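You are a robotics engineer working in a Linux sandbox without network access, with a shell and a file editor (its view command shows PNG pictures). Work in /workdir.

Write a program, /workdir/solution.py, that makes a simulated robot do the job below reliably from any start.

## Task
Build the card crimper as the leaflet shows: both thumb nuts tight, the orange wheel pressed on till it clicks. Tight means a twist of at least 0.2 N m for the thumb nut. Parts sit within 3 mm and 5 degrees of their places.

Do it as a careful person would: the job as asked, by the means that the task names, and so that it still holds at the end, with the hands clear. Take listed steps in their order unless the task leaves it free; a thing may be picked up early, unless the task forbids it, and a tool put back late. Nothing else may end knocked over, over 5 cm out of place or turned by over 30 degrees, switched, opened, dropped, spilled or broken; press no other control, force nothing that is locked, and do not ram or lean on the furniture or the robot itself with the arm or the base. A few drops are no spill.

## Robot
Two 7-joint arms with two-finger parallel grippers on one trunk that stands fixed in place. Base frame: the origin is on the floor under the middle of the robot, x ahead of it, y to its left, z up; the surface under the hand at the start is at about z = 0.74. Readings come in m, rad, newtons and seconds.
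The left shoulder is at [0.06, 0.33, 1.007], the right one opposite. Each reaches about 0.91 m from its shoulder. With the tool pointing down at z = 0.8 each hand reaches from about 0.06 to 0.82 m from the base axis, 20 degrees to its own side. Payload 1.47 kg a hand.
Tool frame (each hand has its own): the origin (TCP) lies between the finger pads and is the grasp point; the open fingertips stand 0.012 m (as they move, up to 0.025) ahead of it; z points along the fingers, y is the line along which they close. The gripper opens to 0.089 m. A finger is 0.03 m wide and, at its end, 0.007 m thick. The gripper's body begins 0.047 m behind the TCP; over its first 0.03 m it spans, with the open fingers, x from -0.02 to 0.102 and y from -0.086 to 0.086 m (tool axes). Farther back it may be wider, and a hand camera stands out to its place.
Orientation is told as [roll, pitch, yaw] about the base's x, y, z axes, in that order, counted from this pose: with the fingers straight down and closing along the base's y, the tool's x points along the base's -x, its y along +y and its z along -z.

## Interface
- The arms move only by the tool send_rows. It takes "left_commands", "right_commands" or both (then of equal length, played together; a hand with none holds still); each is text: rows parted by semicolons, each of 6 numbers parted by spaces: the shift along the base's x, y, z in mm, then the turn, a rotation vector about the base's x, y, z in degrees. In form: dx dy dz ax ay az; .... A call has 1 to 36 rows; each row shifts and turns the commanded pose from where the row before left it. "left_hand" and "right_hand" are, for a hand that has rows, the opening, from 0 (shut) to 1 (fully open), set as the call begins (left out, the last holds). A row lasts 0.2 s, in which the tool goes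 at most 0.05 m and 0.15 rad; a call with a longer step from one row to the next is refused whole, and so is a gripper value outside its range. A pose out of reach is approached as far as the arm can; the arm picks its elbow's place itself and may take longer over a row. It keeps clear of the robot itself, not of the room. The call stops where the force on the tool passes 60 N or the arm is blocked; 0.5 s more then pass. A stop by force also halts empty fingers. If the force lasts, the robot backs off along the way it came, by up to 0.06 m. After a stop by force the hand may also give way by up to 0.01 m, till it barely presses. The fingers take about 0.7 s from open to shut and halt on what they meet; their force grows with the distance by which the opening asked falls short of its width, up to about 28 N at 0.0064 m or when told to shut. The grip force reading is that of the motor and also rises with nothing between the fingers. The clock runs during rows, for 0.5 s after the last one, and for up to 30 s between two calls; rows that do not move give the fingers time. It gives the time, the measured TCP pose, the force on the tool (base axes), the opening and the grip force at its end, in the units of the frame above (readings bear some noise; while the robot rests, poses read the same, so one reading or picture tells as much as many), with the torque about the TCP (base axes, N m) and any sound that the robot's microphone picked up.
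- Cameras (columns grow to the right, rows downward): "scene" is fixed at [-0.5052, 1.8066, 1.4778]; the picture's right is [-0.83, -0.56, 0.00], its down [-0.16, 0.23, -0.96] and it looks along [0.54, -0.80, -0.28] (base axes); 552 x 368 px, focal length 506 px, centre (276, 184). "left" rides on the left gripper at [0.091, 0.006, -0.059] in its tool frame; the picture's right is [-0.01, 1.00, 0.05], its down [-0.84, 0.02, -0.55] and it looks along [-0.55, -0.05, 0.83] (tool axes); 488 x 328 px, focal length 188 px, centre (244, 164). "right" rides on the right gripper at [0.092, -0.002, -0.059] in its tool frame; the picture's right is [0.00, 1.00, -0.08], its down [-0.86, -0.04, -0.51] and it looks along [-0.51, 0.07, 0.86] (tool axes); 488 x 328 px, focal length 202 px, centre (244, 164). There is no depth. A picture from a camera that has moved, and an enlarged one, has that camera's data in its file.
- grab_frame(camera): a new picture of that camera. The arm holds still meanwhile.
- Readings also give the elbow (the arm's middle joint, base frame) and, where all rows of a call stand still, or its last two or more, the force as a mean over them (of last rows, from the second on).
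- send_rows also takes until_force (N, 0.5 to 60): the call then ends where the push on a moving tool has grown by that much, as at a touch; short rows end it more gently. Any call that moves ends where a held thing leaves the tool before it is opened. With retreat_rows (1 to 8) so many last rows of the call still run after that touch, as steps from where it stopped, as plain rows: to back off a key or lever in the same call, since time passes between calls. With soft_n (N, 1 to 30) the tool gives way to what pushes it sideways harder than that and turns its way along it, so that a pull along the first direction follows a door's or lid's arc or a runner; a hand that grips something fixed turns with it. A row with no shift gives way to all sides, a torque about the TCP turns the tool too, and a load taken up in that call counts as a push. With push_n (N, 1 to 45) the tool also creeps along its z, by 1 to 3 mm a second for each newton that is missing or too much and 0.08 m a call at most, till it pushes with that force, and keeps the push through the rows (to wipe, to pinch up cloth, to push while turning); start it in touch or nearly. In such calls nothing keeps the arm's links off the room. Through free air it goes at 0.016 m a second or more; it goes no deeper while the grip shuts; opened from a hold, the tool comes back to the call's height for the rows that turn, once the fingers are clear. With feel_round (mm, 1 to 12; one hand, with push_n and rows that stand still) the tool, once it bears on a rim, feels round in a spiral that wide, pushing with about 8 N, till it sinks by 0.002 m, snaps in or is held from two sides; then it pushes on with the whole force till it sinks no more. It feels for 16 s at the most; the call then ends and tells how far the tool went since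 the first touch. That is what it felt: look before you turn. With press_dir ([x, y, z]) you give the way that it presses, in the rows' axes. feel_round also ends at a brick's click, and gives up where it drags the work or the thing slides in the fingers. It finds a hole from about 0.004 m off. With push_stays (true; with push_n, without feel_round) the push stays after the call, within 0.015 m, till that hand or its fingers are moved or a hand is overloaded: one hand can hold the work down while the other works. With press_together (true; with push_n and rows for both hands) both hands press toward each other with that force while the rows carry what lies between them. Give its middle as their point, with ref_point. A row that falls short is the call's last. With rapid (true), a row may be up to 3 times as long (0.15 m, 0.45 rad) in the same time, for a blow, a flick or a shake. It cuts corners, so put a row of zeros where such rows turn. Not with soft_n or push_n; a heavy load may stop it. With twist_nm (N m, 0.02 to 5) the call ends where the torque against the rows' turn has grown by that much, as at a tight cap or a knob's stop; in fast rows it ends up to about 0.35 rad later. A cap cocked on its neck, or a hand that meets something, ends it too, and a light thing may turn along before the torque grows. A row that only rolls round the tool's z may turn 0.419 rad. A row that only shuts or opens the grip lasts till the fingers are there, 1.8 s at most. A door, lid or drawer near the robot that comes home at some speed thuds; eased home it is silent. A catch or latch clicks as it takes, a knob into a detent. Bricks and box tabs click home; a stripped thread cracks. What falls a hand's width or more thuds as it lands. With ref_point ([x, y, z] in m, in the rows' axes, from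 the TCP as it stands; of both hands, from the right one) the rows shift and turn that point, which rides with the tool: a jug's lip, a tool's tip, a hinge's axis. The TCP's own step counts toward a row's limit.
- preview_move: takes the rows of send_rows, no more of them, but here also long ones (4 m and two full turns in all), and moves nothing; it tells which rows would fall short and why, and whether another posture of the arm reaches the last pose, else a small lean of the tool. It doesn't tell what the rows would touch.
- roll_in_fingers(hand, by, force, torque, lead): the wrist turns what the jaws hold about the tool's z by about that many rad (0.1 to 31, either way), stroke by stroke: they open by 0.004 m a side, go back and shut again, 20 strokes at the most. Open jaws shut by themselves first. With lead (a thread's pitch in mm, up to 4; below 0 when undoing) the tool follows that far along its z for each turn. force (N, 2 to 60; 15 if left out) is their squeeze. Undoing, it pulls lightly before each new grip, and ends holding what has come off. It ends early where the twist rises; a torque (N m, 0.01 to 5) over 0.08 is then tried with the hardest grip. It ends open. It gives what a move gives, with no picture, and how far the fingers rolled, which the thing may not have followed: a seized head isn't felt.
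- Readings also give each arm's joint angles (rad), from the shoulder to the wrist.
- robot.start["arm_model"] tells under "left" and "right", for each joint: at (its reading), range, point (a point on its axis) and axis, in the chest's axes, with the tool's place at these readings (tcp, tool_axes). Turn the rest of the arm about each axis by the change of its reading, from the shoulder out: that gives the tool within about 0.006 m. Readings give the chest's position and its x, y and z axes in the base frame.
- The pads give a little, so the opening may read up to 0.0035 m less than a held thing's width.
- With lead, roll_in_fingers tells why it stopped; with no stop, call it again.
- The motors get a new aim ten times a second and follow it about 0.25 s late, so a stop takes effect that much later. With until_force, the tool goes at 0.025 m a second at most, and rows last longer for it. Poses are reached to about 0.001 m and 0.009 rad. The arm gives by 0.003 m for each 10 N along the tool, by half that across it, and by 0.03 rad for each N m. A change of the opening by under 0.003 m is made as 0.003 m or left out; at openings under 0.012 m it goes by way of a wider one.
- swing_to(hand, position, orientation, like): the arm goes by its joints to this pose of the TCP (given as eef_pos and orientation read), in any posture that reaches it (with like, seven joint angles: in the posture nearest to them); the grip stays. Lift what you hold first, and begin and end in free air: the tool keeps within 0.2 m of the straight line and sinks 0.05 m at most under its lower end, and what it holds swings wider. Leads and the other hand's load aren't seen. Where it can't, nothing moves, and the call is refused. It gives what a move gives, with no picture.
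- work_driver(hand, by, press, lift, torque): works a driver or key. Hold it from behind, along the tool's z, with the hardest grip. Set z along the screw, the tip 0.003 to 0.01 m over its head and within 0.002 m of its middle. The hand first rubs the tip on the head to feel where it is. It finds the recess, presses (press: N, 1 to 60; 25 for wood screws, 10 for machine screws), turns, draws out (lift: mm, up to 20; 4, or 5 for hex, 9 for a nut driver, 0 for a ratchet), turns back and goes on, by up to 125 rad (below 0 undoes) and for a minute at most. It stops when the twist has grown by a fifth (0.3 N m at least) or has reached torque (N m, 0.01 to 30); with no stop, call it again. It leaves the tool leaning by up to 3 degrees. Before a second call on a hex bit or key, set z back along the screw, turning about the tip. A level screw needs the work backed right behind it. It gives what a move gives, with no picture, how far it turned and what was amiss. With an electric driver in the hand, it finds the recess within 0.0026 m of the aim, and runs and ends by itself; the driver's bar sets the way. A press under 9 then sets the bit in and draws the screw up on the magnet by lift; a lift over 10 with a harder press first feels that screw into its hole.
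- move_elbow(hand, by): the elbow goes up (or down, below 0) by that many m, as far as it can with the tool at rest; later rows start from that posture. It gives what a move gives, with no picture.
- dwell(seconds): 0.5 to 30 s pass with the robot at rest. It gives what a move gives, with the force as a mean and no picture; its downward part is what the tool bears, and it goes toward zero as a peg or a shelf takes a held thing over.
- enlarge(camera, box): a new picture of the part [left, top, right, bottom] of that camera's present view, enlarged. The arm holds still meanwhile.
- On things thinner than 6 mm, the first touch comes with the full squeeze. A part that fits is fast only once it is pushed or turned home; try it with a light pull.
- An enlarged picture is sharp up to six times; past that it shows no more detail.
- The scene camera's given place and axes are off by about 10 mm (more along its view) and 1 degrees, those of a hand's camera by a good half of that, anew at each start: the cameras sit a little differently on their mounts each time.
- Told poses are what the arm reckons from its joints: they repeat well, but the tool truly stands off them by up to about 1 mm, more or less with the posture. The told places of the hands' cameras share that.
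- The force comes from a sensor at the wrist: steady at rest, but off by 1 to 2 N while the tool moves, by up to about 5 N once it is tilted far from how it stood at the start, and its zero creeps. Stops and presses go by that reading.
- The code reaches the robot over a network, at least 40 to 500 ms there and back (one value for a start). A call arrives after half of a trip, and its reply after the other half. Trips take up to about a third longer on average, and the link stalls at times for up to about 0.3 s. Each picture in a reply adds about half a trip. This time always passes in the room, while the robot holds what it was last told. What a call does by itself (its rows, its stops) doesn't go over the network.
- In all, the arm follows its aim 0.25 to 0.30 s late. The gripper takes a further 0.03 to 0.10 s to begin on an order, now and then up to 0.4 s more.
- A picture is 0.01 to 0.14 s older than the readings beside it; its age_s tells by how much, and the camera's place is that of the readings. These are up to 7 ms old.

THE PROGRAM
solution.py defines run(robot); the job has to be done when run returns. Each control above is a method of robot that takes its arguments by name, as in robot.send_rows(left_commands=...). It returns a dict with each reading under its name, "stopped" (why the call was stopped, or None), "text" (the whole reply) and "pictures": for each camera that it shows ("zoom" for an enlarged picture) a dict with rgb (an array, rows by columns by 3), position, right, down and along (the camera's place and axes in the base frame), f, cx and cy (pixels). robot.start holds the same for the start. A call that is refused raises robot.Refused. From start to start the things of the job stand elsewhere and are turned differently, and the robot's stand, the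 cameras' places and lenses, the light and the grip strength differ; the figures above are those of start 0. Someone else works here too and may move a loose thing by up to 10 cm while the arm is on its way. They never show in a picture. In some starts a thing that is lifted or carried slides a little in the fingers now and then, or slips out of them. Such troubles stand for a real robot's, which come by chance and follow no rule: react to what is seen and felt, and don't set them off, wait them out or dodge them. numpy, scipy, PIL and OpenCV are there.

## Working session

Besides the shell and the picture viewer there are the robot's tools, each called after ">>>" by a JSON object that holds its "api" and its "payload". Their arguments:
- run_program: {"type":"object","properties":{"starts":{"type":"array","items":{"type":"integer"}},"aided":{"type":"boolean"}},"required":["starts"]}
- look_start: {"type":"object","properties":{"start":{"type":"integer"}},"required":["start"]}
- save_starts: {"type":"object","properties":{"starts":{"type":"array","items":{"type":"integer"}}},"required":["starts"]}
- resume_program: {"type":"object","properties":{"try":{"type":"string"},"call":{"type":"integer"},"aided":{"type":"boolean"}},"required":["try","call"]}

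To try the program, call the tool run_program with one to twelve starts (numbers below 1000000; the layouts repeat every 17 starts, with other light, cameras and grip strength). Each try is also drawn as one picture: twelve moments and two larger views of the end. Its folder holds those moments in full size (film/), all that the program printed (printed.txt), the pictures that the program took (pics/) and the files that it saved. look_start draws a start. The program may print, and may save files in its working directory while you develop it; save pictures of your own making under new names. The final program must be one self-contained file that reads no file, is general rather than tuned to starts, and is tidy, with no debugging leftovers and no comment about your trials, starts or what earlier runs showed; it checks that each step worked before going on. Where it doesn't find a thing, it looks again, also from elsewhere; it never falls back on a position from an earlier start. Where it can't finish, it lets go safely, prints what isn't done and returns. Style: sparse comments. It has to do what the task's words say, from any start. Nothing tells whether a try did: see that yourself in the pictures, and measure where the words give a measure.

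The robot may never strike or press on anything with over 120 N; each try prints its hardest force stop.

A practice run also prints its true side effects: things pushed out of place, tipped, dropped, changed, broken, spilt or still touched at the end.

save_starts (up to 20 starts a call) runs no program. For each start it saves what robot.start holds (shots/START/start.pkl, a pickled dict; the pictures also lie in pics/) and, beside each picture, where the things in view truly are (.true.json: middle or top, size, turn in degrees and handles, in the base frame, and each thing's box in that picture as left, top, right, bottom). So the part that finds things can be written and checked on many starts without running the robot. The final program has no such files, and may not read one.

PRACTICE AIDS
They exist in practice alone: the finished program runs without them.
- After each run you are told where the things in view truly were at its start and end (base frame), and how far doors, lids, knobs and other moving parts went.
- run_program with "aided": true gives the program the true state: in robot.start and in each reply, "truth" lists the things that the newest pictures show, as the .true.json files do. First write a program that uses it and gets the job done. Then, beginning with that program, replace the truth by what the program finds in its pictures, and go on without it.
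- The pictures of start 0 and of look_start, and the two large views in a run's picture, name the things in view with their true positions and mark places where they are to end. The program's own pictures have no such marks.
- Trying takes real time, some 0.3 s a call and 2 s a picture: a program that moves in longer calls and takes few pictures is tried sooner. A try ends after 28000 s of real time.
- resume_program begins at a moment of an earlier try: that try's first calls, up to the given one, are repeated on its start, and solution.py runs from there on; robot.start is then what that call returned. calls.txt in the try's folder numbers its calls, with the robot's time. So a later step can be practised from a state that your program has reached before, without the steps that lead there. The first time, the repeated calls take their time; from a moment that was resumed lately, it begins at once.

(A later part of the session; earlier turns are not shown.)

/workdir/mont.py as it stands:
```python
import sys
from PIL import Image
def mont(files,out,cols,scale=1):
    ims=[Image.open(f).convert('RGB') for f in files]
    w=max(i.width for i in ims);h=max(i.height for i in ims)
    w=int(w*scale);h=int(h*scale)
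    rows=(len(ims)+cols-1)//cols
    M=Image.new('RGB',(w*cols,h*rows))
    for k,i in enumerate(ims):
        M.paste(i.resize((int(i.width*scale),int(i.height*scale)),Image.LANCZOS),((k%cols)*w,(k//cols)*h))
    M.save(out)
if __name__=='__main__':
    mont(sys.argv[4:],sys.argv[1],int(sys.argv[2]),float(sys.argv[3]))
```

View /tmp/m.png

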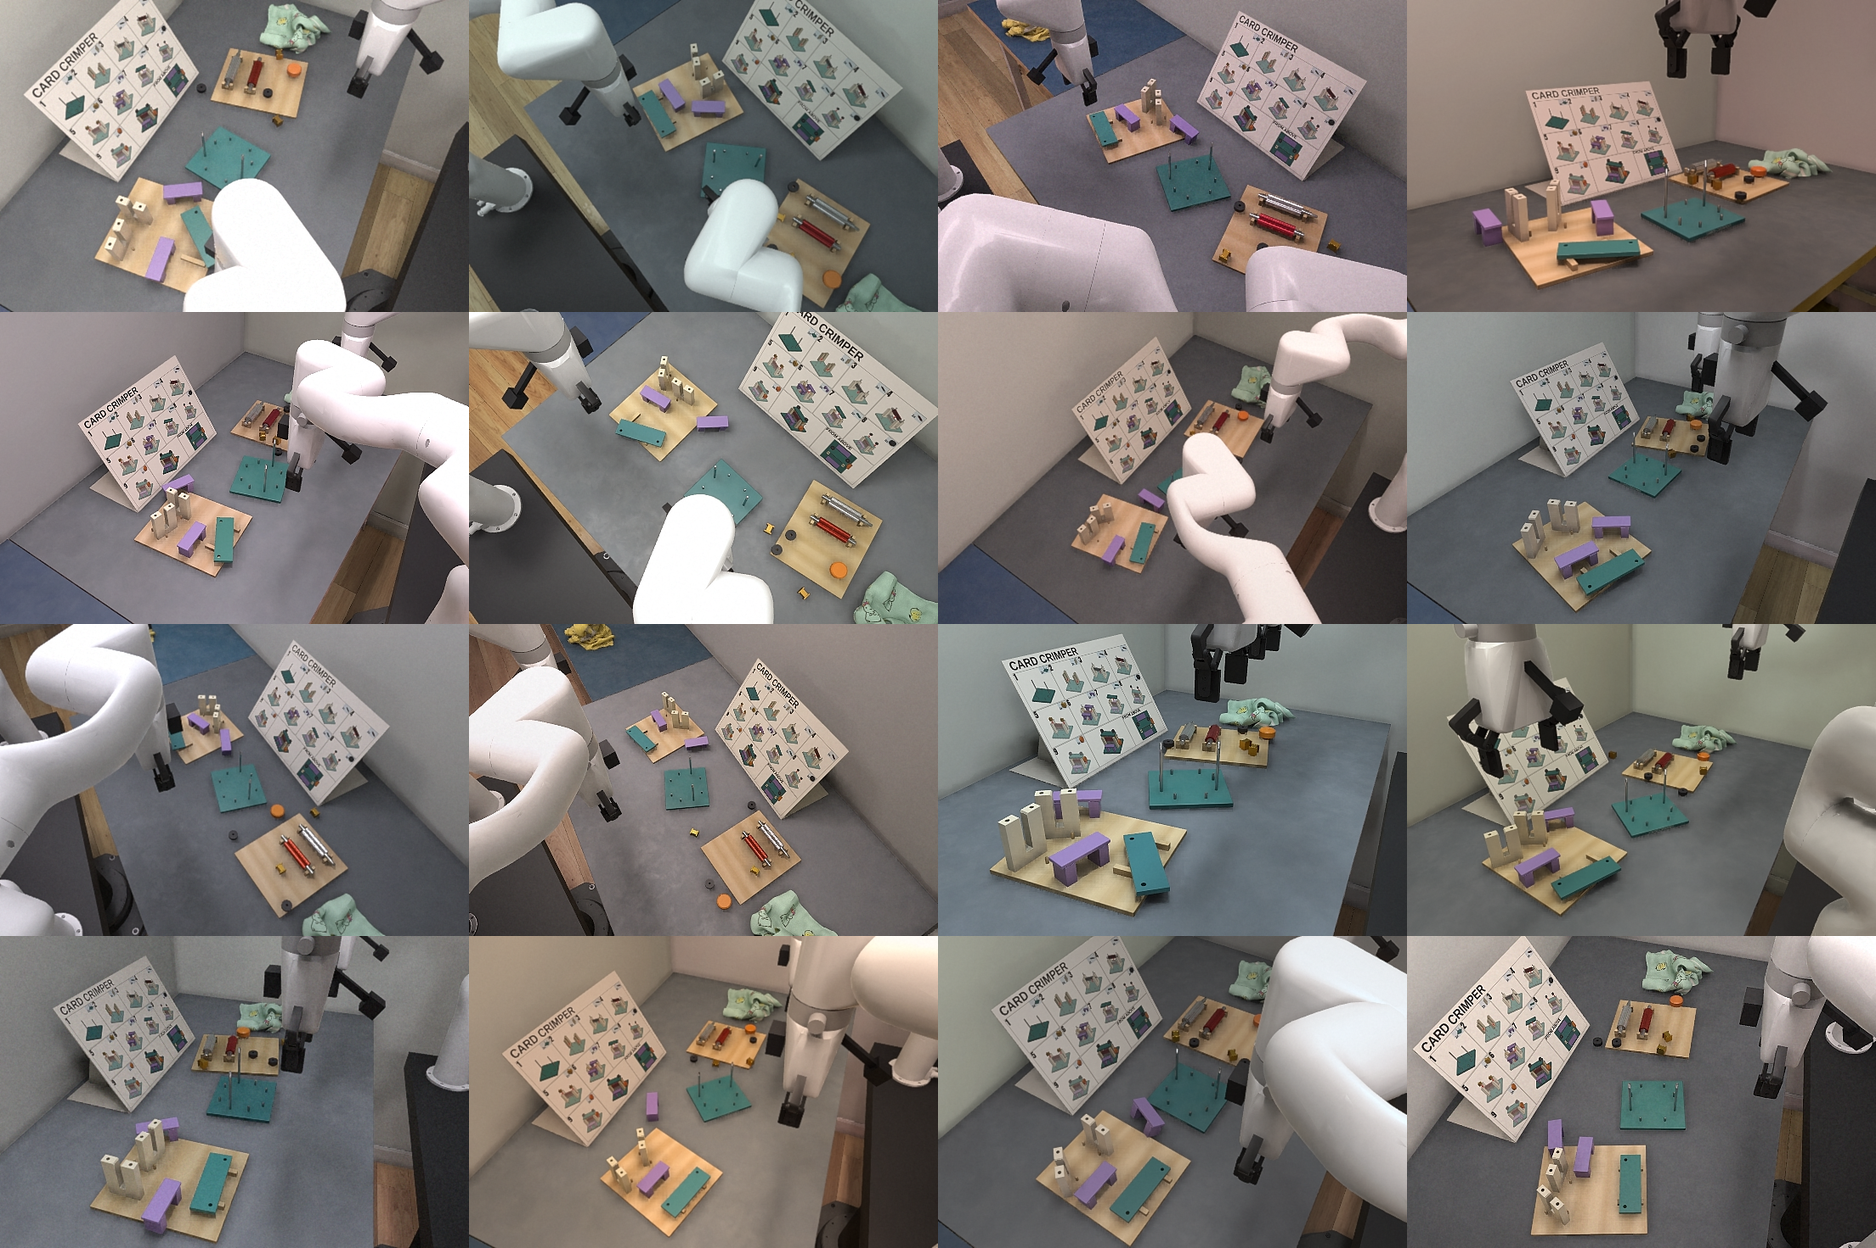

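```bash
cd /workdir; cat > tab.py <<'E'
import json,pickle,collections
A=collections.defaultdict(list)
for s in range(17):
    T=json.load(open(f'shots/{s}/pics/000_right.true.json'))['things']
    for t in T:
        A[t['name']].append((s,t))
for n,L in A.items():
    print('==',n,L[0][1].get('size'))
    if 'size' not in L[0][1]: print(L); continue
    print('; '.join(f"{s}:{t['centre'][0]:.2f},{t['centre'][1]:.2f},z{t['foot_top_z'][0]:.3f},y{t['yaw']:.0f}"+(f",T{t['tilt']}" if t['tilt'] else '')+(f" s{t['size'][0]}" if n=='crimper base' else '') for s,t in L))
E
python3 tab.py
cat > solution.py <<'E'
import numpy as np
def run(robot):
    r=robot.enlarge(camera='scene', box=[60,0,280,190])
    print(r['text'])
    print({k:(v if k!='rgb' else v.shape) for k,v in r['pictures']['zoom'].items()})
    print(r.keys())
    print(r.get('truth'))
    r=robot.enlarge(camera='scene', box=[50,170,310,343])
    r=robot.enlarge(camera='scene', box=[230,100,410,220])
    print(dir(robot))
E
```

```text
== crimper base [0.168, 0.157, 0.124]
0:0.65,0.11,z0.740,y105 s0.168; 1:0.66,0.02,z0.741,y-1 s0.168; 2:0.56,-0.05,z0.742,y-48 s0.171; 3:0.60,-0.08,z0.738,y-21 s0.162; 4:0.59,-0.01,z0.735,y-96 s0.17; 5:0.61,-0.01,z0.732,y100 s0.168; 6:0.52,-0.04,z0.731,y-87 s0.155; 7:0.62,-0.04,z0.744,y-100 s0.152; 8:0.69,-0.10,z0.736,y-178 s0.16; 9:0.62,-0.11,z0.731,y-101 s0.151; 10:0.63,0.00,z0.746,y-121 s0.149; 11:0.56,0.00,z0.743,y32 s0.172; 12:0.53,0.05,z0.731,y-123 s0.157; 13:0.60,-0.04,z0.746,y-84 s0.171; 14:0.59,-0.01,z0.745,y-137 s0.148; 15:0.62,-0.03,z0.736,y176 s0.17; 16:0.54,0.04,z0.749,y14 s0.155
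== slotted cheek [0.017, 0.067, 0.088]
0:0.68,0.42,z0.750,y-118; 0:0.69,0.34,z0.750,y52; 1:0.73,0.34,z0.750,y19; 1:0.75,0.27,z0.750,y103; 2:0.69,0.26,z0.751,y148; 2:0.68,0.18,z0.751,y77; 3:0.68,0.23,z0.747,y115; 3:0.67,0.17,z0.747,y144; 4:0.76,0.32,z0.745,y-95; 4:0.76,0.24,z0.745,y-131; 5:0.77,0.29,z0.741,y-21; 5:0.76,0.22,z0.741,y86; 6:0.63,0.32,z0.740,y129; 6:0.63,0.24,z0.740,y-165; 7:0.74,0.28,z0.752,y179; 7:0.75,0.21,z0.752,y-37; 8:0.72,0.28,z0.745,y-152; 8:0.71,0.20,z0.745,y118; 9:0.66,0.23,z0.739,y-117; 9:0.66,0.15,z0.739,y150; 10:0.77,0.32,z0.754,y7; 10:0.76,0.23,z0.754,y45; 11:0.68,0.36,z0.753,y-5; 11:0.68,0.28,z0.753,y127; 12:0.68,0.38,z0.740,y156; 12:0.68,0.30,z0.740,y-53; 13:0.73,0.33,z0.755,y-90; 13:0.72,0.23,z0.755,y172; 14:0.71,0.33,z0.754,y63; 14:0.70,0.24,z0.754,y-146; 15:0.74,0.32,z0.745,y-137; 15:0.73,0.21,z0.745,y82; 16:0.67,0.36,z0.758,y63; 16:0.69,0.29,z0.758,y-177
== bearing block [0.024, 0.021, 0.025]
0:0.73,-0.25,z0.750,y95; 0:0.59,-0.07,z0.750,y3; 1:0.61,-0.16,z0.741,y158; 1:0.73,-0.38,z0.750,y128; 2:0.52,-0.32,z0.751,y71; 2:0.57,-0.22,z0.751,y114; 3:0.51,-0.30,z0.747,y-159; 3:0.74,-0.44,z0.738,y102; 4:0.74,-0.18,z0.745,y87; 4:0.67,-0.20,z0.745,y-25; 5:0.63,-0.19,z0.741,y-8; 5:0.69,-0.19,z0.741,y116; 6:0.55,-0.18,z0.731,y20; 6:0.50,-0.35,z0.731,y89; 7:0.73,-0.23,z0.752,y-46; 7:0.53,-0.38,z0.744,y-79,T90; 8:0.68,-0.23,z0.736,y154,T90; 8:0.75,-0.47,z0.736,y-20; 9:0.61,-0.39,z0.739,y-86; 9:0.79,-0.28,z0.731,y98; 10:0.63,-0.34,z0.754,y111; 10:0.56,-0.15,z0.746,y-60; 11:0.52,-0.26,z0.753,y61; 11:0.49,-0.23,z0.753,y92; 12:0.81,-0.16,z0.731,y-173; 12:0.50,-0.22,z0.740,y-151; 13:0.76,-0.15,z0.755,y154; 13:0.55,-0.37,z0.746,y29; 14:0.54,-0.18,z0.754,y-21; 14:0.65,-0.15,z0.745,y-173,T90; 15:0.58,-0.20,z0.745,y132; 15:0.75,-0.19,z0.745,y-57; 16:0.56,-0.13,z0.758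,y170; 16:0.56,-0.18,z0.758,y134
== feed table [0.092, 0.034, 0.042]
0:0.67,0.22,z0.740,y-165,T67; 0:0.60,0.38,z0.750,y100; 1:0.69,0.16,z0.750,y39; 1:0.64,0.32,z0.750,y107; 2:0.63,0.14,z0.751,y137; 2:0.58,0.23,z0.751,y83; 3:0.69,0.07,z0.737,y99,T9; 3:0.59,0.21,z0.747,y-88; 4:0.68,0.17,z0.745,y151; 4:0.81,0.36,z0.735,y171; 5:0.81,0.15,z0.741,y-121; 5:0.68,0.30,z0.741,y87; 6:0.63,0.13,z0.731,y142,T7; 6:0.57,0.28,z0.740,y105; 7:0.67,0.08,z0.744,y1; 7:0.65,0.28,z0.752,y-78; 8:0.61,0.14,z0.745,y-142; 8:0.61,0.26,z0.745,y-110; 9:0.66,0.06,z0.730,y72,T9; 9:0.60,0.17,z0.739,y113; 10:0.76,0.12,z0.746,y-25,T19; 10:0.70,0.29,z0.754,y83; 11:0.69,0.20,z0.753,y32; 11:0.58,0.34,z0.753,y76; 12:0.68,0.23,z0.740,y53; 12:0.59,0.37,z0.740,y-103; 13:0.74,0.17,z0.755,y-147; 13:0.64,0.35,z0.755,y89; 14:0.75,0.10,z0.745,y-64; 14:0.64,0.30,z0.754,y-106; 15:0.68,0.10,z0.736,y152,T22; 15:0.67,0.30,z0.745,y-96; 16:0.65,0.23,z0.758,y-79; 16:0.73,0.20,z0.749,y-66,T9
== long drive roller [0.027, 0.027, 0.155]
0:0.76,-0.16,z0.755,y10,T90; 1:0.81,-0.25,z0.756,y18,T90; 2:0.68,-0.31,z0.757,y14,T90; 3:0.72,-0.30,z0.752,y26,T90; 4:0.78,-0.29,z0.751,y0,T90; 5:0.76,-0.29,z0.747,y-1,T90; 6:0.73,-0.28,z0.745,y15,T90; 7:0.75,-0.33,z0.757,y8,T90; 8:0.83,-0.32,z0.751,y20,T90; 9:0.73,-0.38,z0.745,y9,T90; 10:0.73,-0.31,z0.759,y-2,T90; 11:0.68,-0.25,z0.759,y15,T90; 12:0.69,-0.19,z0.745,y8,T90; 13:0.78,-0.26,z0.761,y11,T90; 14:0.72,-0.28,z0.759,y-3,T90; 15:0.75,-0.30,z0.751,y-1,T90; 16:0.69,-0.23,z0.763,y4,T90
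== red roller [0.027, 0.027, 0.138]
0:0.69,-0.17,z0.755,y-170,T90; 1:0.75,-0.27,z0.756,y-162,T90; 2:0.61,-0.32,z0.757,y-166,T90; 3:0.66,-0.32,z0.752,y-154,T90; 4:0.71,-0.28,z0.751,y180,T90; 5:0.69,-0.28,z0.747,y179,T90; 6:0.66,-0.29,z0.745,y-165,T90; 7:0.69,-0.33,z0.757,y-172,T90; 8:0.77,-0.34,z0.751,y-160,T90; 9:0.67,-0.38,z0.745,y-171,T90; 10:0.67,-0.30,z0.760,y-2,T90; 11:0.61,-0.26,z0.759,y15,T90; 12:0.63,-0.19,z0.745,y-172,T90; 13:0.70,-0.26,z0.761,y-169,T90; 14:0.66,-0.27,z0.759,y177,T90; 15:0.68,-0.29,z0.751,y179,T90; 16:0.63,-0.23,z0.763,y-176,T90
== top bar [0.143, 0.048, 0.008]
0:0.54,0.34,z0.762,y128; 1:0.59,0.22,z0.763,y151; 2:0.51,0.23,z0.764,y80; 3:0.51,0.22,z0.759,y75; 4:0.58,0.26,z0.758,y-126; 5:0.60,0.26,z0.754,y-65; 6:0.47,0.24,z0.752,y120; 7:0.60,0.21,z0.764,y114; 8:0.54,0.24,z0.757,y71; 9:0.52,0.16,z0.751,y83; 10:0.61,0.26,z0.766,y95; 11:0.49,0.29,z0.766,y-49; 12:0.50,0.33,z0.752,y-110; 13:0.58,0.26,z0.768,y95; 14:0.56,0.30,z0.765,y-108; 15:0.59,0.26,z0.758,y84; 16:0.54,0.27,z0.770,y-75
== thumb nut [0.029, 0.029, 0.018]
0:0.57,-0.11,z0.750,y96; 0:0.58,-0.27,z0.750,y4; 1:0.86,-0.15,z0.741,y-23; 1:0.68,-0.23,z0.750,y151; 2:0.66,-0.19,z0.751,y-91; 2:0.50,-0.27,z0.751,y-57; 3:0.59,-0.34,z0.747,y86; 3:0.63,-0.22,z0.747,y-91; 4:0.58,-0.18,z0.745,y-62; 4:0.64,-0.30,z0.745,y-80; 5:0.67,-0.37,z0.741,y162; 5:0.61,-0.15,z0.732,y56; 6:0.58,-0.23,z0.740,y105; 6:0.53,-0.23,z0.740,y-49; 7:0.54,-0.23,z0.744,y-85; 7:0.68,-0.45,z0.744,y99; 8:0.63,-0.28,z0.745,y-75; 8:0.65,-0.35,z0.745,y-125; 9:0.54,-0.25,z0.731,y167; 9:0.58,-0.48,z0.739,y178; 10:0.76,-0.18,z0.746,y114; 10:0.50,-0.30,z0.746,y-170; 11:0.56,-0.36,z0.753,y29; 11:0.70,-0.17,z0.753,y92; 12:0.62,-0.10,z0.740,y6; 12:0.50,-0.09,z0.731,y93; 13:0.56,-0.23,z0.755,y145; 13:0.63,-0.25,z0.755,y-133; 14:0.72,-0.15,z0.745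,y-84; 14:0.56,-0.30,z0.754,y46; 15:0.54,-0.18,z0.745,y38; 15:0.69,-0.19,z0.745,y96; 16:0.69,-0.13,z0.758,y3; 16:0.74,-0.13,z0.749,y-161
== hand wheel [0.044, 0.044, 0.026]
0:0.60,-0.20,z0.750,y60; 1:0.66,-0.35,z0.750,y63; 2:0.56,-0.42,z0.751,y-71; 3:0.63,-0.42,z0.747,y-119; 4:0.65,-0.37,z0.745,y17; 5:0.59,-0.36,z0.741,y179; 6:0.60,-0.37,z0.740,y19; 7:0.64,-0.41,z0.752,y-137; 8:0.70,-0.42,z0.745,y-106; 9:0.69,-0.24,z0.731,y-38; 10:0.51,-0.36,z0.746,y-95; 11:0.49,-0.36,z0.753,y31; 12:0.55,-0.32,z0.730,y-72,T3; 13:0.70,-0.37,z0.755,y38; 14:0.58,-0.35,z0.754,y-133; 15:0.56,-0.36,z0.745,y75; 16:0.56,-0.34,z0.749,y78,T3
== peg board [0.22, 0.252, 0.022]
0:0.61,0.35,z0.740,y-84; 1:0.68,0.26,z0.741,y-77; 2:0.61,0.20,z0.742,y-103; 3:0.60,0.19,z0.738,y-103; 4:0.68,0.25,z0.735,y-101; 5:0.70,0.25,z0.732,y-91; 6:0.57,0.26,z0.731,y-85; 7:0.69,0.21,z0.744,y-76; 9:0.60,0.16,z0.731,y-81; 11:0.60,0.28,z0.743,y-83; 12:0.61,0.31,z0.731,y-91; 13:0.66,0.27,z0.745,y-89; 14:0.64,0.28,z0.745,y-108; 15:0.67,0.24,z0.736,y-94
== roller board [0.22, 0.252, 0.032]
0:0.67,-0.17,z0.740,y-80; 1:0.73,-0.27,z0.741,y-72; 2:0.59,-0.32,z0.742,y-76; 5:0.67,-0.28,z0.732,y-91; 7:0.67,-0.33,z0.744,y-82; 8:0.75,-0.34,z0.736,y-70; 11:0.59,-0.26,z0.743,y-75; 12:0.61,-0.20,z0.731,y-82; 13:0.69,-0.27,z0.745,y-79; 14:0.64,-0.27,z0.745,y-93; 15:0.66,-0.29,z0.736,y-91
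== green tea towel None
[(3, {'name': 'green tea towel', 'centre': [0.634, -0.599, 0.758], 'corners': [[0.523, -0.646, 0.749], [0.697, -0.729, 0.739], [0.722, -0.509, 0.754], [0.592, -0.51, 0.772]], 'top_z': 0.808, 'own_corners': [[0.523, -0.646, 0.749], [0.596, -0.559, 0.739], [0.707, -0.572, 0.739], [0.697, -0.729, 0.739]], 'lies_open': 0.31, 'box': [192, 191, 285, 266]}), (4, {'name': 'green tea towel', 'centre': [0.64, -0.528, 0.755], 'corners': [[0.527, -0.571, 0.747], [0.698, -0.66, 0.737], [0.731, -0.441, 0.752], [0.601, -0.437, 0.769]], 'top_z': 0.805, 'own_corners': [[0.527, -0.571, 0.747], [0.603, -0.487, 0.736], [0.714, -0.503, 0.736], [0.698, -0.66, 0.737]], 'lies_open': 0.31, 'box': [208, 165, 287, 234]}), (8, {'name': 'green tea towel', 'centre': [0.752, -0.594, 0.756], 'corners': [[0.646, -0.65, 0.747], [0.827, -0.718, 0.738], [0.832, -0.497, 0.753], [0.703, -0.509, 0.77]], 'top_z': 0.806, 'own_corners': [[0.646, -0.65, 0.747], [0.711, -0.557, 0.737], [0.823, -0.56, 0.737], [0.827, -0.718, 0.738]], 'lies_open': 0.31, 'box': [34, 133, 148, 233]}), (16, {'name': 'green tea towel', 'centre': [0.585, -0.479, 0.77], 'corners': [[0.472, -0.519, 0.761], [0.64, -0.613, 0.751], [0.679, -0.395, 0.766], [0.549, -0.387, 0.783]], 'top_z': 0.82, 'own_corners': [[0.472, -0.519, 0.761], [0.55, -0.436, 0.75], [0.66, -0.456, 0.75], [0.64, -0.613, 0.751]], 'lies_open': 0.31, 'box': [212, 183, 306, 259]})]
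== crimper leaflet [0.42, 0.193, 0.265]
8:0.98,-0.15,z0.736,y-84
```

>>> {"api": "run_program", "payload": {"starts": [11], "aided": true}}

```text
start 11: the program ran to its end; ended at 1 s after 3 calls; force stops 0; side effects: none; picture: runs/003_start11/film.png
truly, at the start (base frame, m): crimper base middle [0.558, 0.002, 0.807], turned 32.0 degrees; slotted cheek middle [0.677, 0.358, 0.798], turned -5.0 degrees; bearing block middle [0.518, -0.256, 0.766], turned 61.0 degrees; feed table middle [0.695, 0.205, 0.775], turned 32.0 degrees; slotted cheek middle [0.676, 0.278, 0.798], turned 127.0 degrees; bearing block middle [0.487, -0.232, 0.766], turned 92.0 degrees; feed table middle [0.582, 0.335, 0.775], turned 76.0 degrees; long drive roller middle [0.681, -0.247, 0.774], turned 15.0 degrees; red roller middle [0.612, -0.257, 0.774], turned 15.0 degrees; top bar middle [0.494, 0.287, 0.77], turned -49.0 degrees; thumb nut middle [0.564, -0.364, 0.762], turned 29.0 degrees; thumb nut middle [0.699, -0.168, 0.762], turned 92.0 degrees; hand wheel middle [0.491, -0.358, 0.766], turned 31.0 degrees; roller board middle [0.592, -0.262, 0.76], turned -75.0 degrees; peg board middle [0.6, 0.28, 0.755], turned -83.0 degrees
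truly, at the end (base frame, m): crimper base middle [0.558, 0.002, 0.807], turned 32.0 degrees; slotted cheek middle [0.677, 0.358, 0.798], turned -5.0 degrees; bearing block middle [0.518, -0.256, 0.766], turned 61.0 degrees; feed table middle [0.695, 0.205, 0.775], turned 32.0 degrees; slotted cheek middle [0.676, 0.278, 0.798], turned 127.0 degrees; bearing block middle [0.487, -0.232, 0.766], turned 92.0 degrees; feed table middle [0.582, 0.335, 0.775], turned 76.0 degrees; long drive roller middle [0.681, -0.247, 0.774], turned 15.0 degrees; red roller middle [0.612, -0.257, 0.774], turned 15.0 degrees; top bar middle [0.494, 0.287, 0.77], turned -49.0 degrees; thumb nut middle [0.564, -0.364, 0.762], turned 29.0 degrees; thumb nut middle [0.699, -0.168, 0.762], turned 92.0 degrees; hand wheel middle [0.491, -0.358, 0.766], turned 31.0 degrees; roller board middle [0.592, -0.262, 0.76], turned -75.0 degrees; peg board middle [0.6, 0.28, 0.755], turned -83.0 degrees
43, 0.87]}, {'name': 'slotted cheek', 'centre': [0.677, 0.358, 0.798], 'size': [0.017, 0.069, 0.09], 'yaw': -5.0, 'tilt': 0, 'foot_top_z': [0.753, 0.843]}, {'name': 'bearing block', 'centre': [0.518, -0.256, 0.766], 'size': [0.024, 0.021, 0.025], 'yaw': 61.0, 'tilt': 0, 'foot_top_z': [0.753, 0.778]}, {'name': 'feed table', 'centre': [0.695, 0.205, 0.775], 'size': [0.095, 0.034, 0.043], 'yaw': 32.0, 'tilt': 0, 'foot_top_z': [0.753, 0.796]}, {'name': 'slotted cheek', 'centre': [0.676, 0.278, 0.798], 'size': [0.017, 0.069, 0.09], 'yaw': 127.0, 'tilt': 0, 'foot_top_z': [0.753, 0.843]}, {'name': 'bearing block', 'centre': [0.487, -0.232, 0.766], 'size': [0.024, 0.021, 0.025], 'yaw': 92.0, 'tilt': 0, 'foot_top_z': [0.753, 0.778]}, {'name': 'feed table', 'centre': [0.582, 0.335, 0.775], 'size': [0.095, 0.034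, 0.043], 'yaw': 76.0, 'tilt': 0, 'foot_top_z': [0.753, 0.796]}, {'name': 'long drive roller', 'centre': [0.681, -0.247, 0.774], 'size': [0.028, 0.028, 0.159], 'yaw': 15.0, 'tilt': 90, 'foot_top_z': [0.759, 0.79]}, {'name': 'red roller', 'centre': [0.612, -0.257, 0.774], 'size': [0.028, 0.028, 0.142], 'yaw': 15.0, 'tilt': 90, 'foot_top_z': [0.759, 0.79]}, {'name': 'top bar', 'centre': [0.494, 0.287, 0.77], 'size': [0.146, 0.049, 0.009], 'yaw': -49.0, 'tilt': 0, 'foot_top_z': [0.766, 0.774]}, {'name': 'thumb nut', 'centre': [0.564, -0.364, 0.762], 'size': [0.03, 0.03, 0.018], 'yaw': 29.0, 'tilt': 0, 'foot_top_z': [0.753, 0.771]}, {'name': 'thumb nut', 'centre': [0.699, -0.168, 0.762], 'size': [0.03, 0.03, 0.018], 'yaw': 92.0, 'tilt': 0, 'foot_top_z': [0.753, 0.771]}, {'name': 'hand wheel', 'centre': [0.491, -0.358, 0.766], 'size': [0.045, 0.045, 0.027], 'yaw': 31.0, 'tilt': 0, 'foot_top_z': [0.753, 0.78]}, {'name': 'roller board', 'centre': [0.592, -0.262, 0.76], 'size': [0.226, 0.258, 0.033], 'yaw': -75.0, 'tilt': 0, 'foot_top_z': [0.743, 0.777]}, {'name': 'peg board', 'centre': [0.6, 0.28, 0.755], 'size': [0.226, 0.258, 0.023], 'yaw': -83.0, 'tilt': 0, 'foot_top_z': [0.743, 0.766]}]
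['Refused', '__class__', '__copy__', '__deepcopy__', '__delattr__', '__dict__', '__dir__', '__doc__', '__eq__', '__firstlineno__', '__format__', '__ge__', '__getattr__', '__getattribute__', '__getstate__', '__gt__', '__hash__', '__init__', '__init_subclass__', '__le__', '__lt__', '__module__', '__ne__', '__new__', '__reduce__', '__reduce_ex__', '__repr__', '__setattr__', '__sizeof__', '__static_attributes__', '__str__', '__subclasshook__', '__weakref__', '_answer', '_n', 'start']
```

```bash
cd /workdir; ls -R runs/003_start11 | head -40; head -c 1800 runs/003_start11/printed.txt; cat runs/003_start11/calls.txt; python3 mont.py /tmp/m.png 2 1.3 runs/003_start11/pics/*zoom*.png
```

```text
runs/003_start11:
calls.txt
film
film.png
pics
printed.txt
solution.py

runs/003_start11/film:
00_0s.png
01_0s.png
02_0s.png
03_0s.png
04_0s.png
05_0s.png
06_1s.png
07_1s.png
08_1s.png
09_1s.png
10_1s.png
11_1s.png

runs/003_start11/pics:
000_left.json
000_left.png
000_right.json
000_right.png
000_scene.json
000_scene.png
001_zoom.json
001_zoom.png
002_zoom.json
002_zoom.png
003_zoom.json
003_zoom.png
1.94 times; it has an f, cx and cy of its own
{'position': array([0.1997, 0.7638, 1.2049]), 'right': array([-0.8846, -0.4664,  0.    ]), 'down': array([-0.2104,  0.399 , -0.8925]), 'along': array([ 0.4163, -0.7894, -0.4511]), 'f': 979.1, 'cx': 481.3, 'cy': 356.4, 'age_s': 0.043, 'rgb': (368, 552, 3)}
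dict_keys(['stopped', 'text', '1.94 times; it has an f, cx and cy of its own', 'truth', 'pictures'])
[{'name': 'crimper base', 'centre': [0.558, 0.002, 0.807], 'size': [0.172, 0.161, 0.127], 'yaw': 32.0, 'tilt': 0, 'foot_top_z': [0.743, 0.87]}, {'name': 'slotted cheek', 'centre': [0.677, 0.358, 0.798], 'size': [0.017, 0.069, 0.09], 'yaw': -5.0, 'tilt': 0, 'foot_top_z': [0.753, 0.843]}, {'name': 'bearing block', 'centre': [0.518, -0.256, 0.766], 'size': [0.024, 0.021, 0.025], 'yaw': 61.0, 'tilt': 0, 'foot_top_z': [0.753, 0.778]}, {'name': 'feed table', 'centre': [0.695, 0.205, 0.775], 'size': [0.095, 0.034, 0.043], 'yaw': 32.0, 'tilt': 0, 'foot_top_z': [0.753, 0.796]}, {'name': 'slotted cheek', 'centre': [0.676, 0.278, 0.798], 'size': [0.017, 0.069, 0.09], 'yaw': 127.0, 'tilt': 0, 'foot_top_z': [0.753, 0.843]}, {'name': 'bearing block', 'centre': [0.487, -0.232, 0.766], 'size': [0.024, 0.021, 0.025], 'yaw': 92.0, 'tilt': 0, 'foot_top_z': [0.753, 0.778]}, {'name': 'feed table', 'centre': [0.582, 0.335, 0.775], 'size': [0.095, 0.034, 0.043], 'yaw': 76.0, 'tilt': 0, 'foot_top_z': [0.753, 0.796]}, {'name': 'long drive roller', 'centre': [0.681, -0.247, 0.774], 'size': [0.028, 0.028, 0.159], 'yaw': 15.0, 'tilt': 90, 'foot_top_z': [0.759, 0.79]}, {'name': 'red roller', 'centre': [0.612, -0.257, 0.774], 'size': [0.028, 0.028, 0.142], 'yaw': 15.0, 'tilt': 90, 'foot_top_z': [0.759, 0.79]}, {'name': 'top bar', 'centre': [0.494, 0.287, 0.77], 'size': [0.146, 0.049, 0.009], 'yaw': -49.01 0.2 s enlarge
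2 0.6 s enlarge
3 1.1 s enlarge
```

View /tmp/m.png

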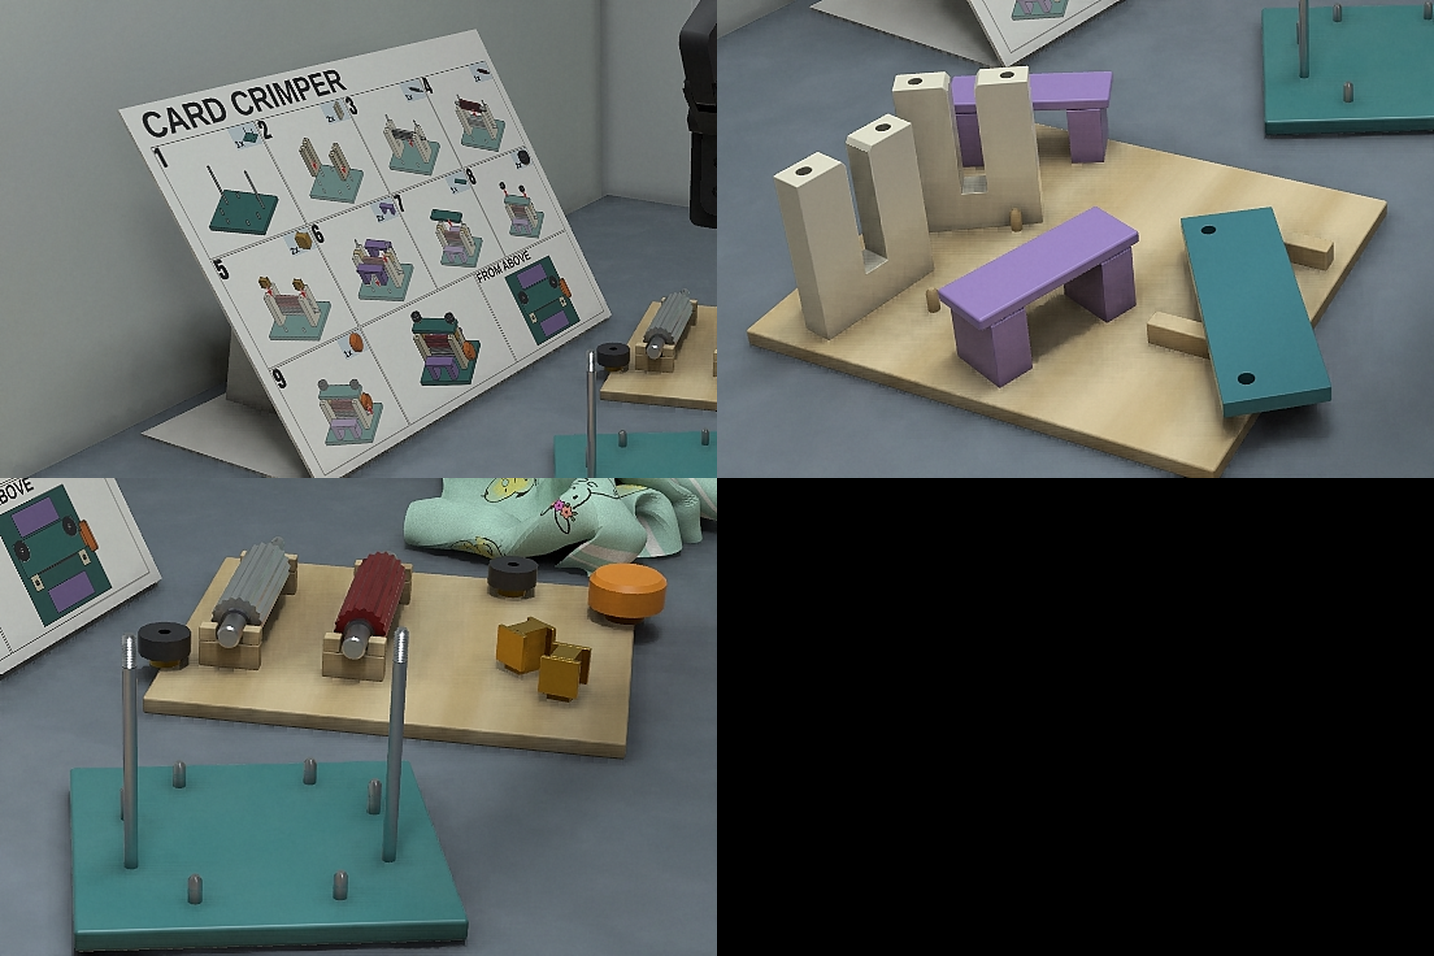

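```bash
cd /workdir; cat > solution.py <<'E'
import numpy as np
def run(robot):
    # panels in the 1.94x zoom (scaled 1.3)
    P=[(243,200),(330,168),(410,143),(478,118),(298,305),(385,268),(458,235),(522,208),(350,410),(443,348),(540,298)]
    s=robot.start['pictures']['scene']
    for u,v in P:
        u=(u/1.3-481.3)/979.1*s['f']+s['cx']; v=(v/1.3-356.4)/979.1*s['f']+s['cy']
        r=robot.enlarge(camera='scene', box=[u-36,v-24,u+36,v+24])
        print(r['text'])
E
```

```text
(no output)
```

>>> {"api": "run_program", "payload": {"starts": [11]}}

```text
start 11: the program ran to its end; ended at 5 s after 11 calls; force stops 0; side effects: none; picture: runs/004_start11/film.png
truly, at the start (base frame, m): crimper base middle [0.558, 0.002, 0.807], turned 32.0 degrees; slotted cheek middle [0.677, 0.358, 0.798], turned -5.0 degrees; bearing block middle [0.518, -0.256, 0.766], turned 61.0 degrees; feed table middle [0.695, 0.205, 0.775], turned 32.0 degrees; slotted cheek middle [0.676, 0.278, 0.798], turned 127.0 degrees; bearing block middle [0.487, -0.232, 0.766], turned 92.0 degrees; feed table middle [0.582, 0.335, 0.775], turned 76.0 degrees; long drive roller middle [0.681, -0.247, 0.774], turned 15.0 degrees; red roller middle [0.612, -0.257, 0.774], turned 15.0 degrees; top bar middle [0.494, 0.287, 0.77], turned -49.0 degrees; thumb nut middle [0.564, -0.364, 0.762], turned 29.0 degrees; thumb nut middle [0.699, -0.168, 0.762], turned 92.0 degrees; hand wheel middle [0.491, -0.358, 0.766], turned 31.0 degrees; roller board middle [0.592, -0.262, 0.76], turned -75.0 degrees; peg board middle [0.6, 0.28, 0.755], turned -83.0 degrees
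truly, at the end (base frame, m): crimper base middle [0.558, 0.002, 0.807], turned 32.0 degrees; slotted cheek middle [0.677, 0.358, 0.798], turned -5.0 degrees; bearing block middle [0.518, -0.256, 0.766], turned 61.0 degrees; feed table middle [0.695, 0.205, 0.775], turned 32.0 degrees; slotted cheek middle [0.676, 0.278, 0.798], turned 127.0 degrees; bearing block middle [0.487, -0.232, 0.766], turned 92.0 degrees; feed table middle [0.582, 0.335, 0.775], turned 76.0 degrees; long drive roller middle [0.681, -0.247, 0.774], turned 15.0 degrees; red roller middle [0.612, -0.257, 0.774], turned 15.0 degrees; top bar middle [0.494, 0.287, 0.77], turned -49.0 degrees; thumb nut middle [0.564, -0.364, 0.762], turned 29.0 degrees; thumb nut middle [0.699, -0.168, 0.762], turned 92.0 degrees; hand wheel middle [0.491, -0.358, 0.766], turned 31.0 degrees; roller board middle [0.592, -0.262, 0.76], turned -75.0 degrees; peg board middle [0.6, 0.28, 0.755], turned -83.0 degrees
7.67 times; it has an f, cx and cy of its own
7.67 times; it has an f, cx and cy of its own
7.67 times; it has an f, cx and cy of its own
7.67 times; it has an f, cx and cy of its own
7.67 times; it has an f, cx and cy of its own
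7.67 times; it has an f, cx and cy of its own
7.67 times; it has an f, cx and cy of its own
7.67 times; it has an f, cx and cy of its own
7.67 times; it has an f, cx and cy of its own
7.67 times; it has an f, cx and cy of its own
7.67 times; it has an f, cx and cy of its own
```

```bash
cd /workdir; python3 mont.py /tmp/m.png 3 1.1 runs/004_start11/pics/*zoom*.png
```

```text
(no output)
```

View /tmp/m.png

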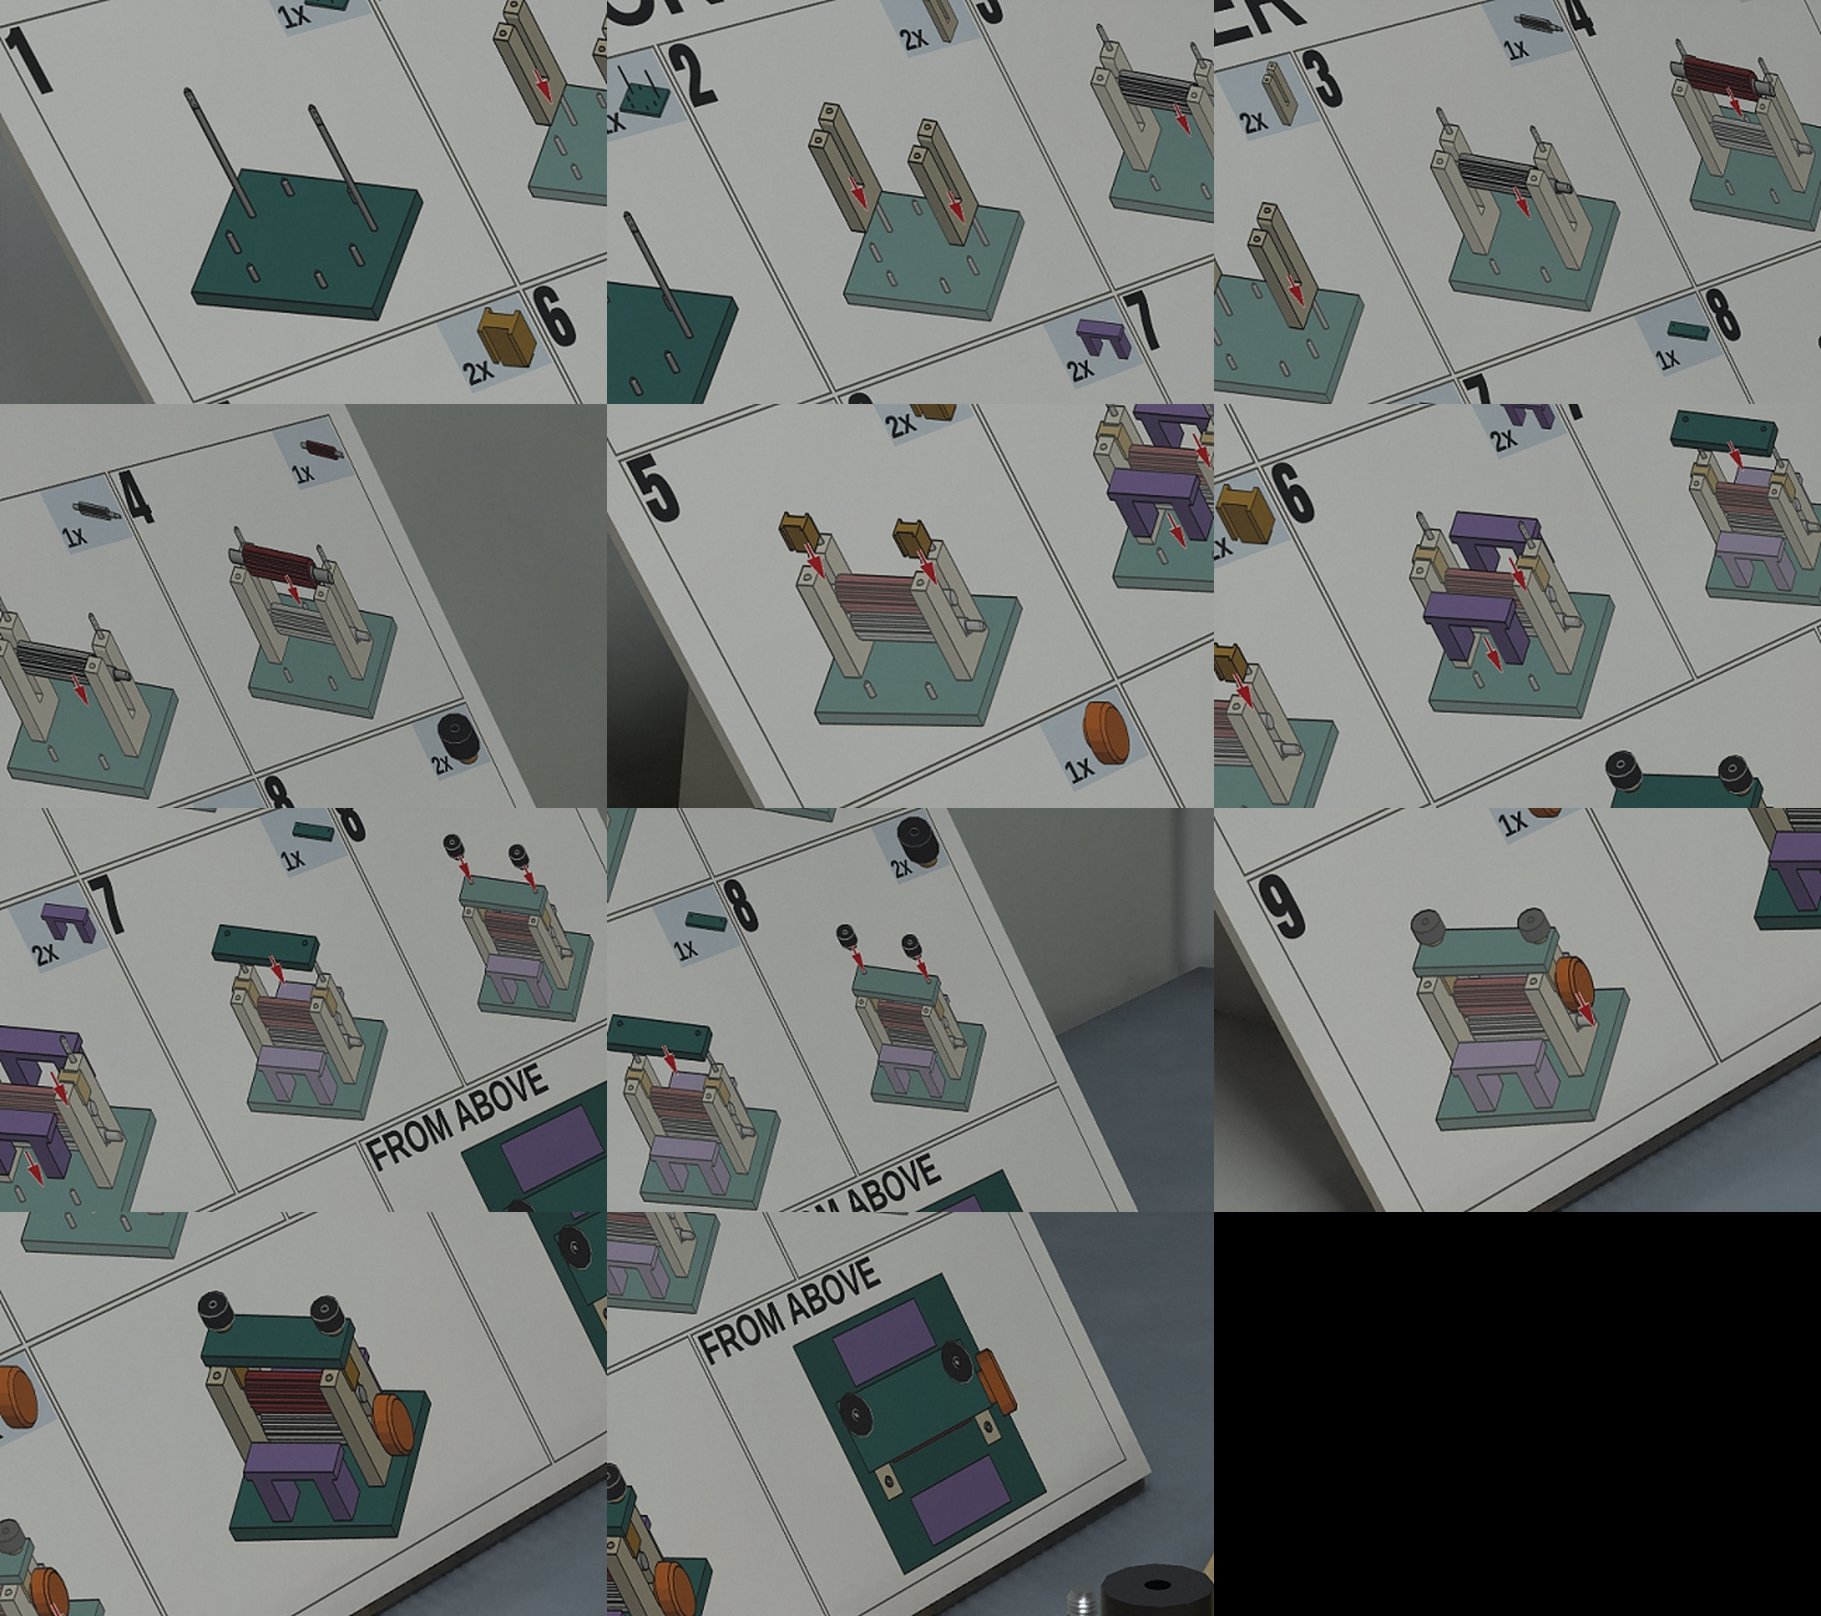

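```bash
mkdir -p /workdir/src; cd /workdir; cat > src/x0.py <<'E'
import numpy as np, pickle, time
from scipy.spatial.transform import Rotation as Rot
DOWN=np.diag([-1.,1,-1])
def ori(rpy): return Rot.from_euler('xyz',rpy).as_matrix()@DOWN
def tool(yaw,pitch=0,roll=0): return ori(np.radians([roll,pitch,yaw]))
class B:
    def __init__(s,robot):
        s.r=robot; s.last=robot.start; s.shots=[]
    def pose(s,h): return np.array(s.last[h+'_eef_pos']),ori(s.last[h+'_orientation'])
    def go(s,h,p,R,grip=None,step=0.04,turn=0.14,**kw):
        p0,R0=s.pose(h); d=np.array(p)-p0; w=Rot.from_matrix(R@R0.T).as_rotvec()
        n=max(1,int(np.ceil(max(np.linalg.norm(d)/step,np.linalg.norm(w)/turn))))
        row=' '.join(f'{x:.4f}' for x in [*(d*1000/n),*(np.degrees(w)/n)])
        while n>0:
            k=min(n,36); n-=k
            a={h+'_commands':'; '.join([row]*k)}
            if grip is not None: a[h+'_hand']=grip
            s.last=s.r.send_rows(**a,**kw)
        p1,R1=s.pose(h)
        print(h,'t',s.last['t'],'err',np.round((p1-p)*1000,1),np.round(np.degrees(Rot.from_matrix(R1@R.T).as_rotvec()),2),s.last['stopped'],list(s.last.get('pictures',{})),s.last[h+'_joint angles'],s.last[h+'_contact_force'])
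        return s.last
    def shot(s,h,box=None,tag=''):
        r=s.r.grab_frame(camera=h) if box is None else s.r.enlarge(camera=h,box=[float(b) for b in box])
        p=list(r['pictures'].values())[0]
        s.shots.append(dict(p,hand=h,tag=tag,box=box,read={k:v for k,v in s.last.items() if k not in('pictures','text')},text=r['text']))
        return p
    def cam(s,h):
        c=s.r.start['pictures'][h]
        p0,R0=np.array(s.r.start[h+'_eef_pos']),ori(s.r.start[h+'_orientation'])
        p,R=s.pose(h)
        return p+R@R0.T@(c['position']-p0),R@R0.T@np.c_[c['right'],c['down'],c['along']],c['f']
    def zoom(s,h,X,k,tag=''):
        p,R,f=s.cam(h); q=R.T@(np.array(X)-p); u,v=q[:2]/q[2]*f+[244,164]
        w,hh=244/k,164/k; u=np.clip(u,w,488-w); v=np.clip(v,hh,328-hh)
        return s.shot(h,[u-w,v-hh,u+w,v+hh],tag)
    def view(s,h,X,yaw,dist,ang,pitch=0):
        R=tool(yaw,pitch); a=np.radians(ang)
        q=np.array([0.091,0,-0.059])+dist*np.array([-np.sin(a),0,np.cos(a)])
        return s.go(h,np.array(X)-R@q,R)
    def save(s): pickle.dump(s.shots,open('shots.pkl','wb'))
E
cat src/x0.py > solution.py; cat >> solution.py <<'E'
def run(robot):
    b=B(robot); T={}
    for t in robot.start['truth']: T.setdefault(t['name'],[]).append(t)
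    c=np.array(T['crimper base'][0]['centre']); c[2]-=0.03
    r=b.view('right',c,0,0.24,25); print(r['text'])
    b.shot('right',tag='base'); print(b.shots[-1]['text'])
    r=robot.dwell(seconds=1); print(r['text']); b.last=r
    b.zoom('right',c,1.5,'base')
    print(robot.preview_move(right_commands='0 0 0 0 0 170; 600 0 0 0 0 0')['text'])
    print(robot.preview_move(right_commands='0 0 0 0 0 -20'))
    for yaw,d,a,pit in [(-60,0.25,30,0),(-120,0.22,20,0),(-180,0.25,25,0),(-90,0.32,15,-20),(-20,0.24,40,20),(30,0.27,35,0)]:
        b.view('right',c,yaw,d,a,pit); b.last=robot.dwell(seconds=0.5); b.zoom('right',c,1.5,'base')
    for n in ['long drive roller','red roller','bearing block','thumb nut','hand wheel']:
        c=np.array(T[n][0]['centre'])
        for yaw in (15,-75):
            b.view('right',c,yaw,0.19,45); b.last=robot.dwell(seconds=0.5); b.zoom('right',c,2.2 if 'roller' in n else 5,n)
    b.save()
E
```

```text
(no output)
```

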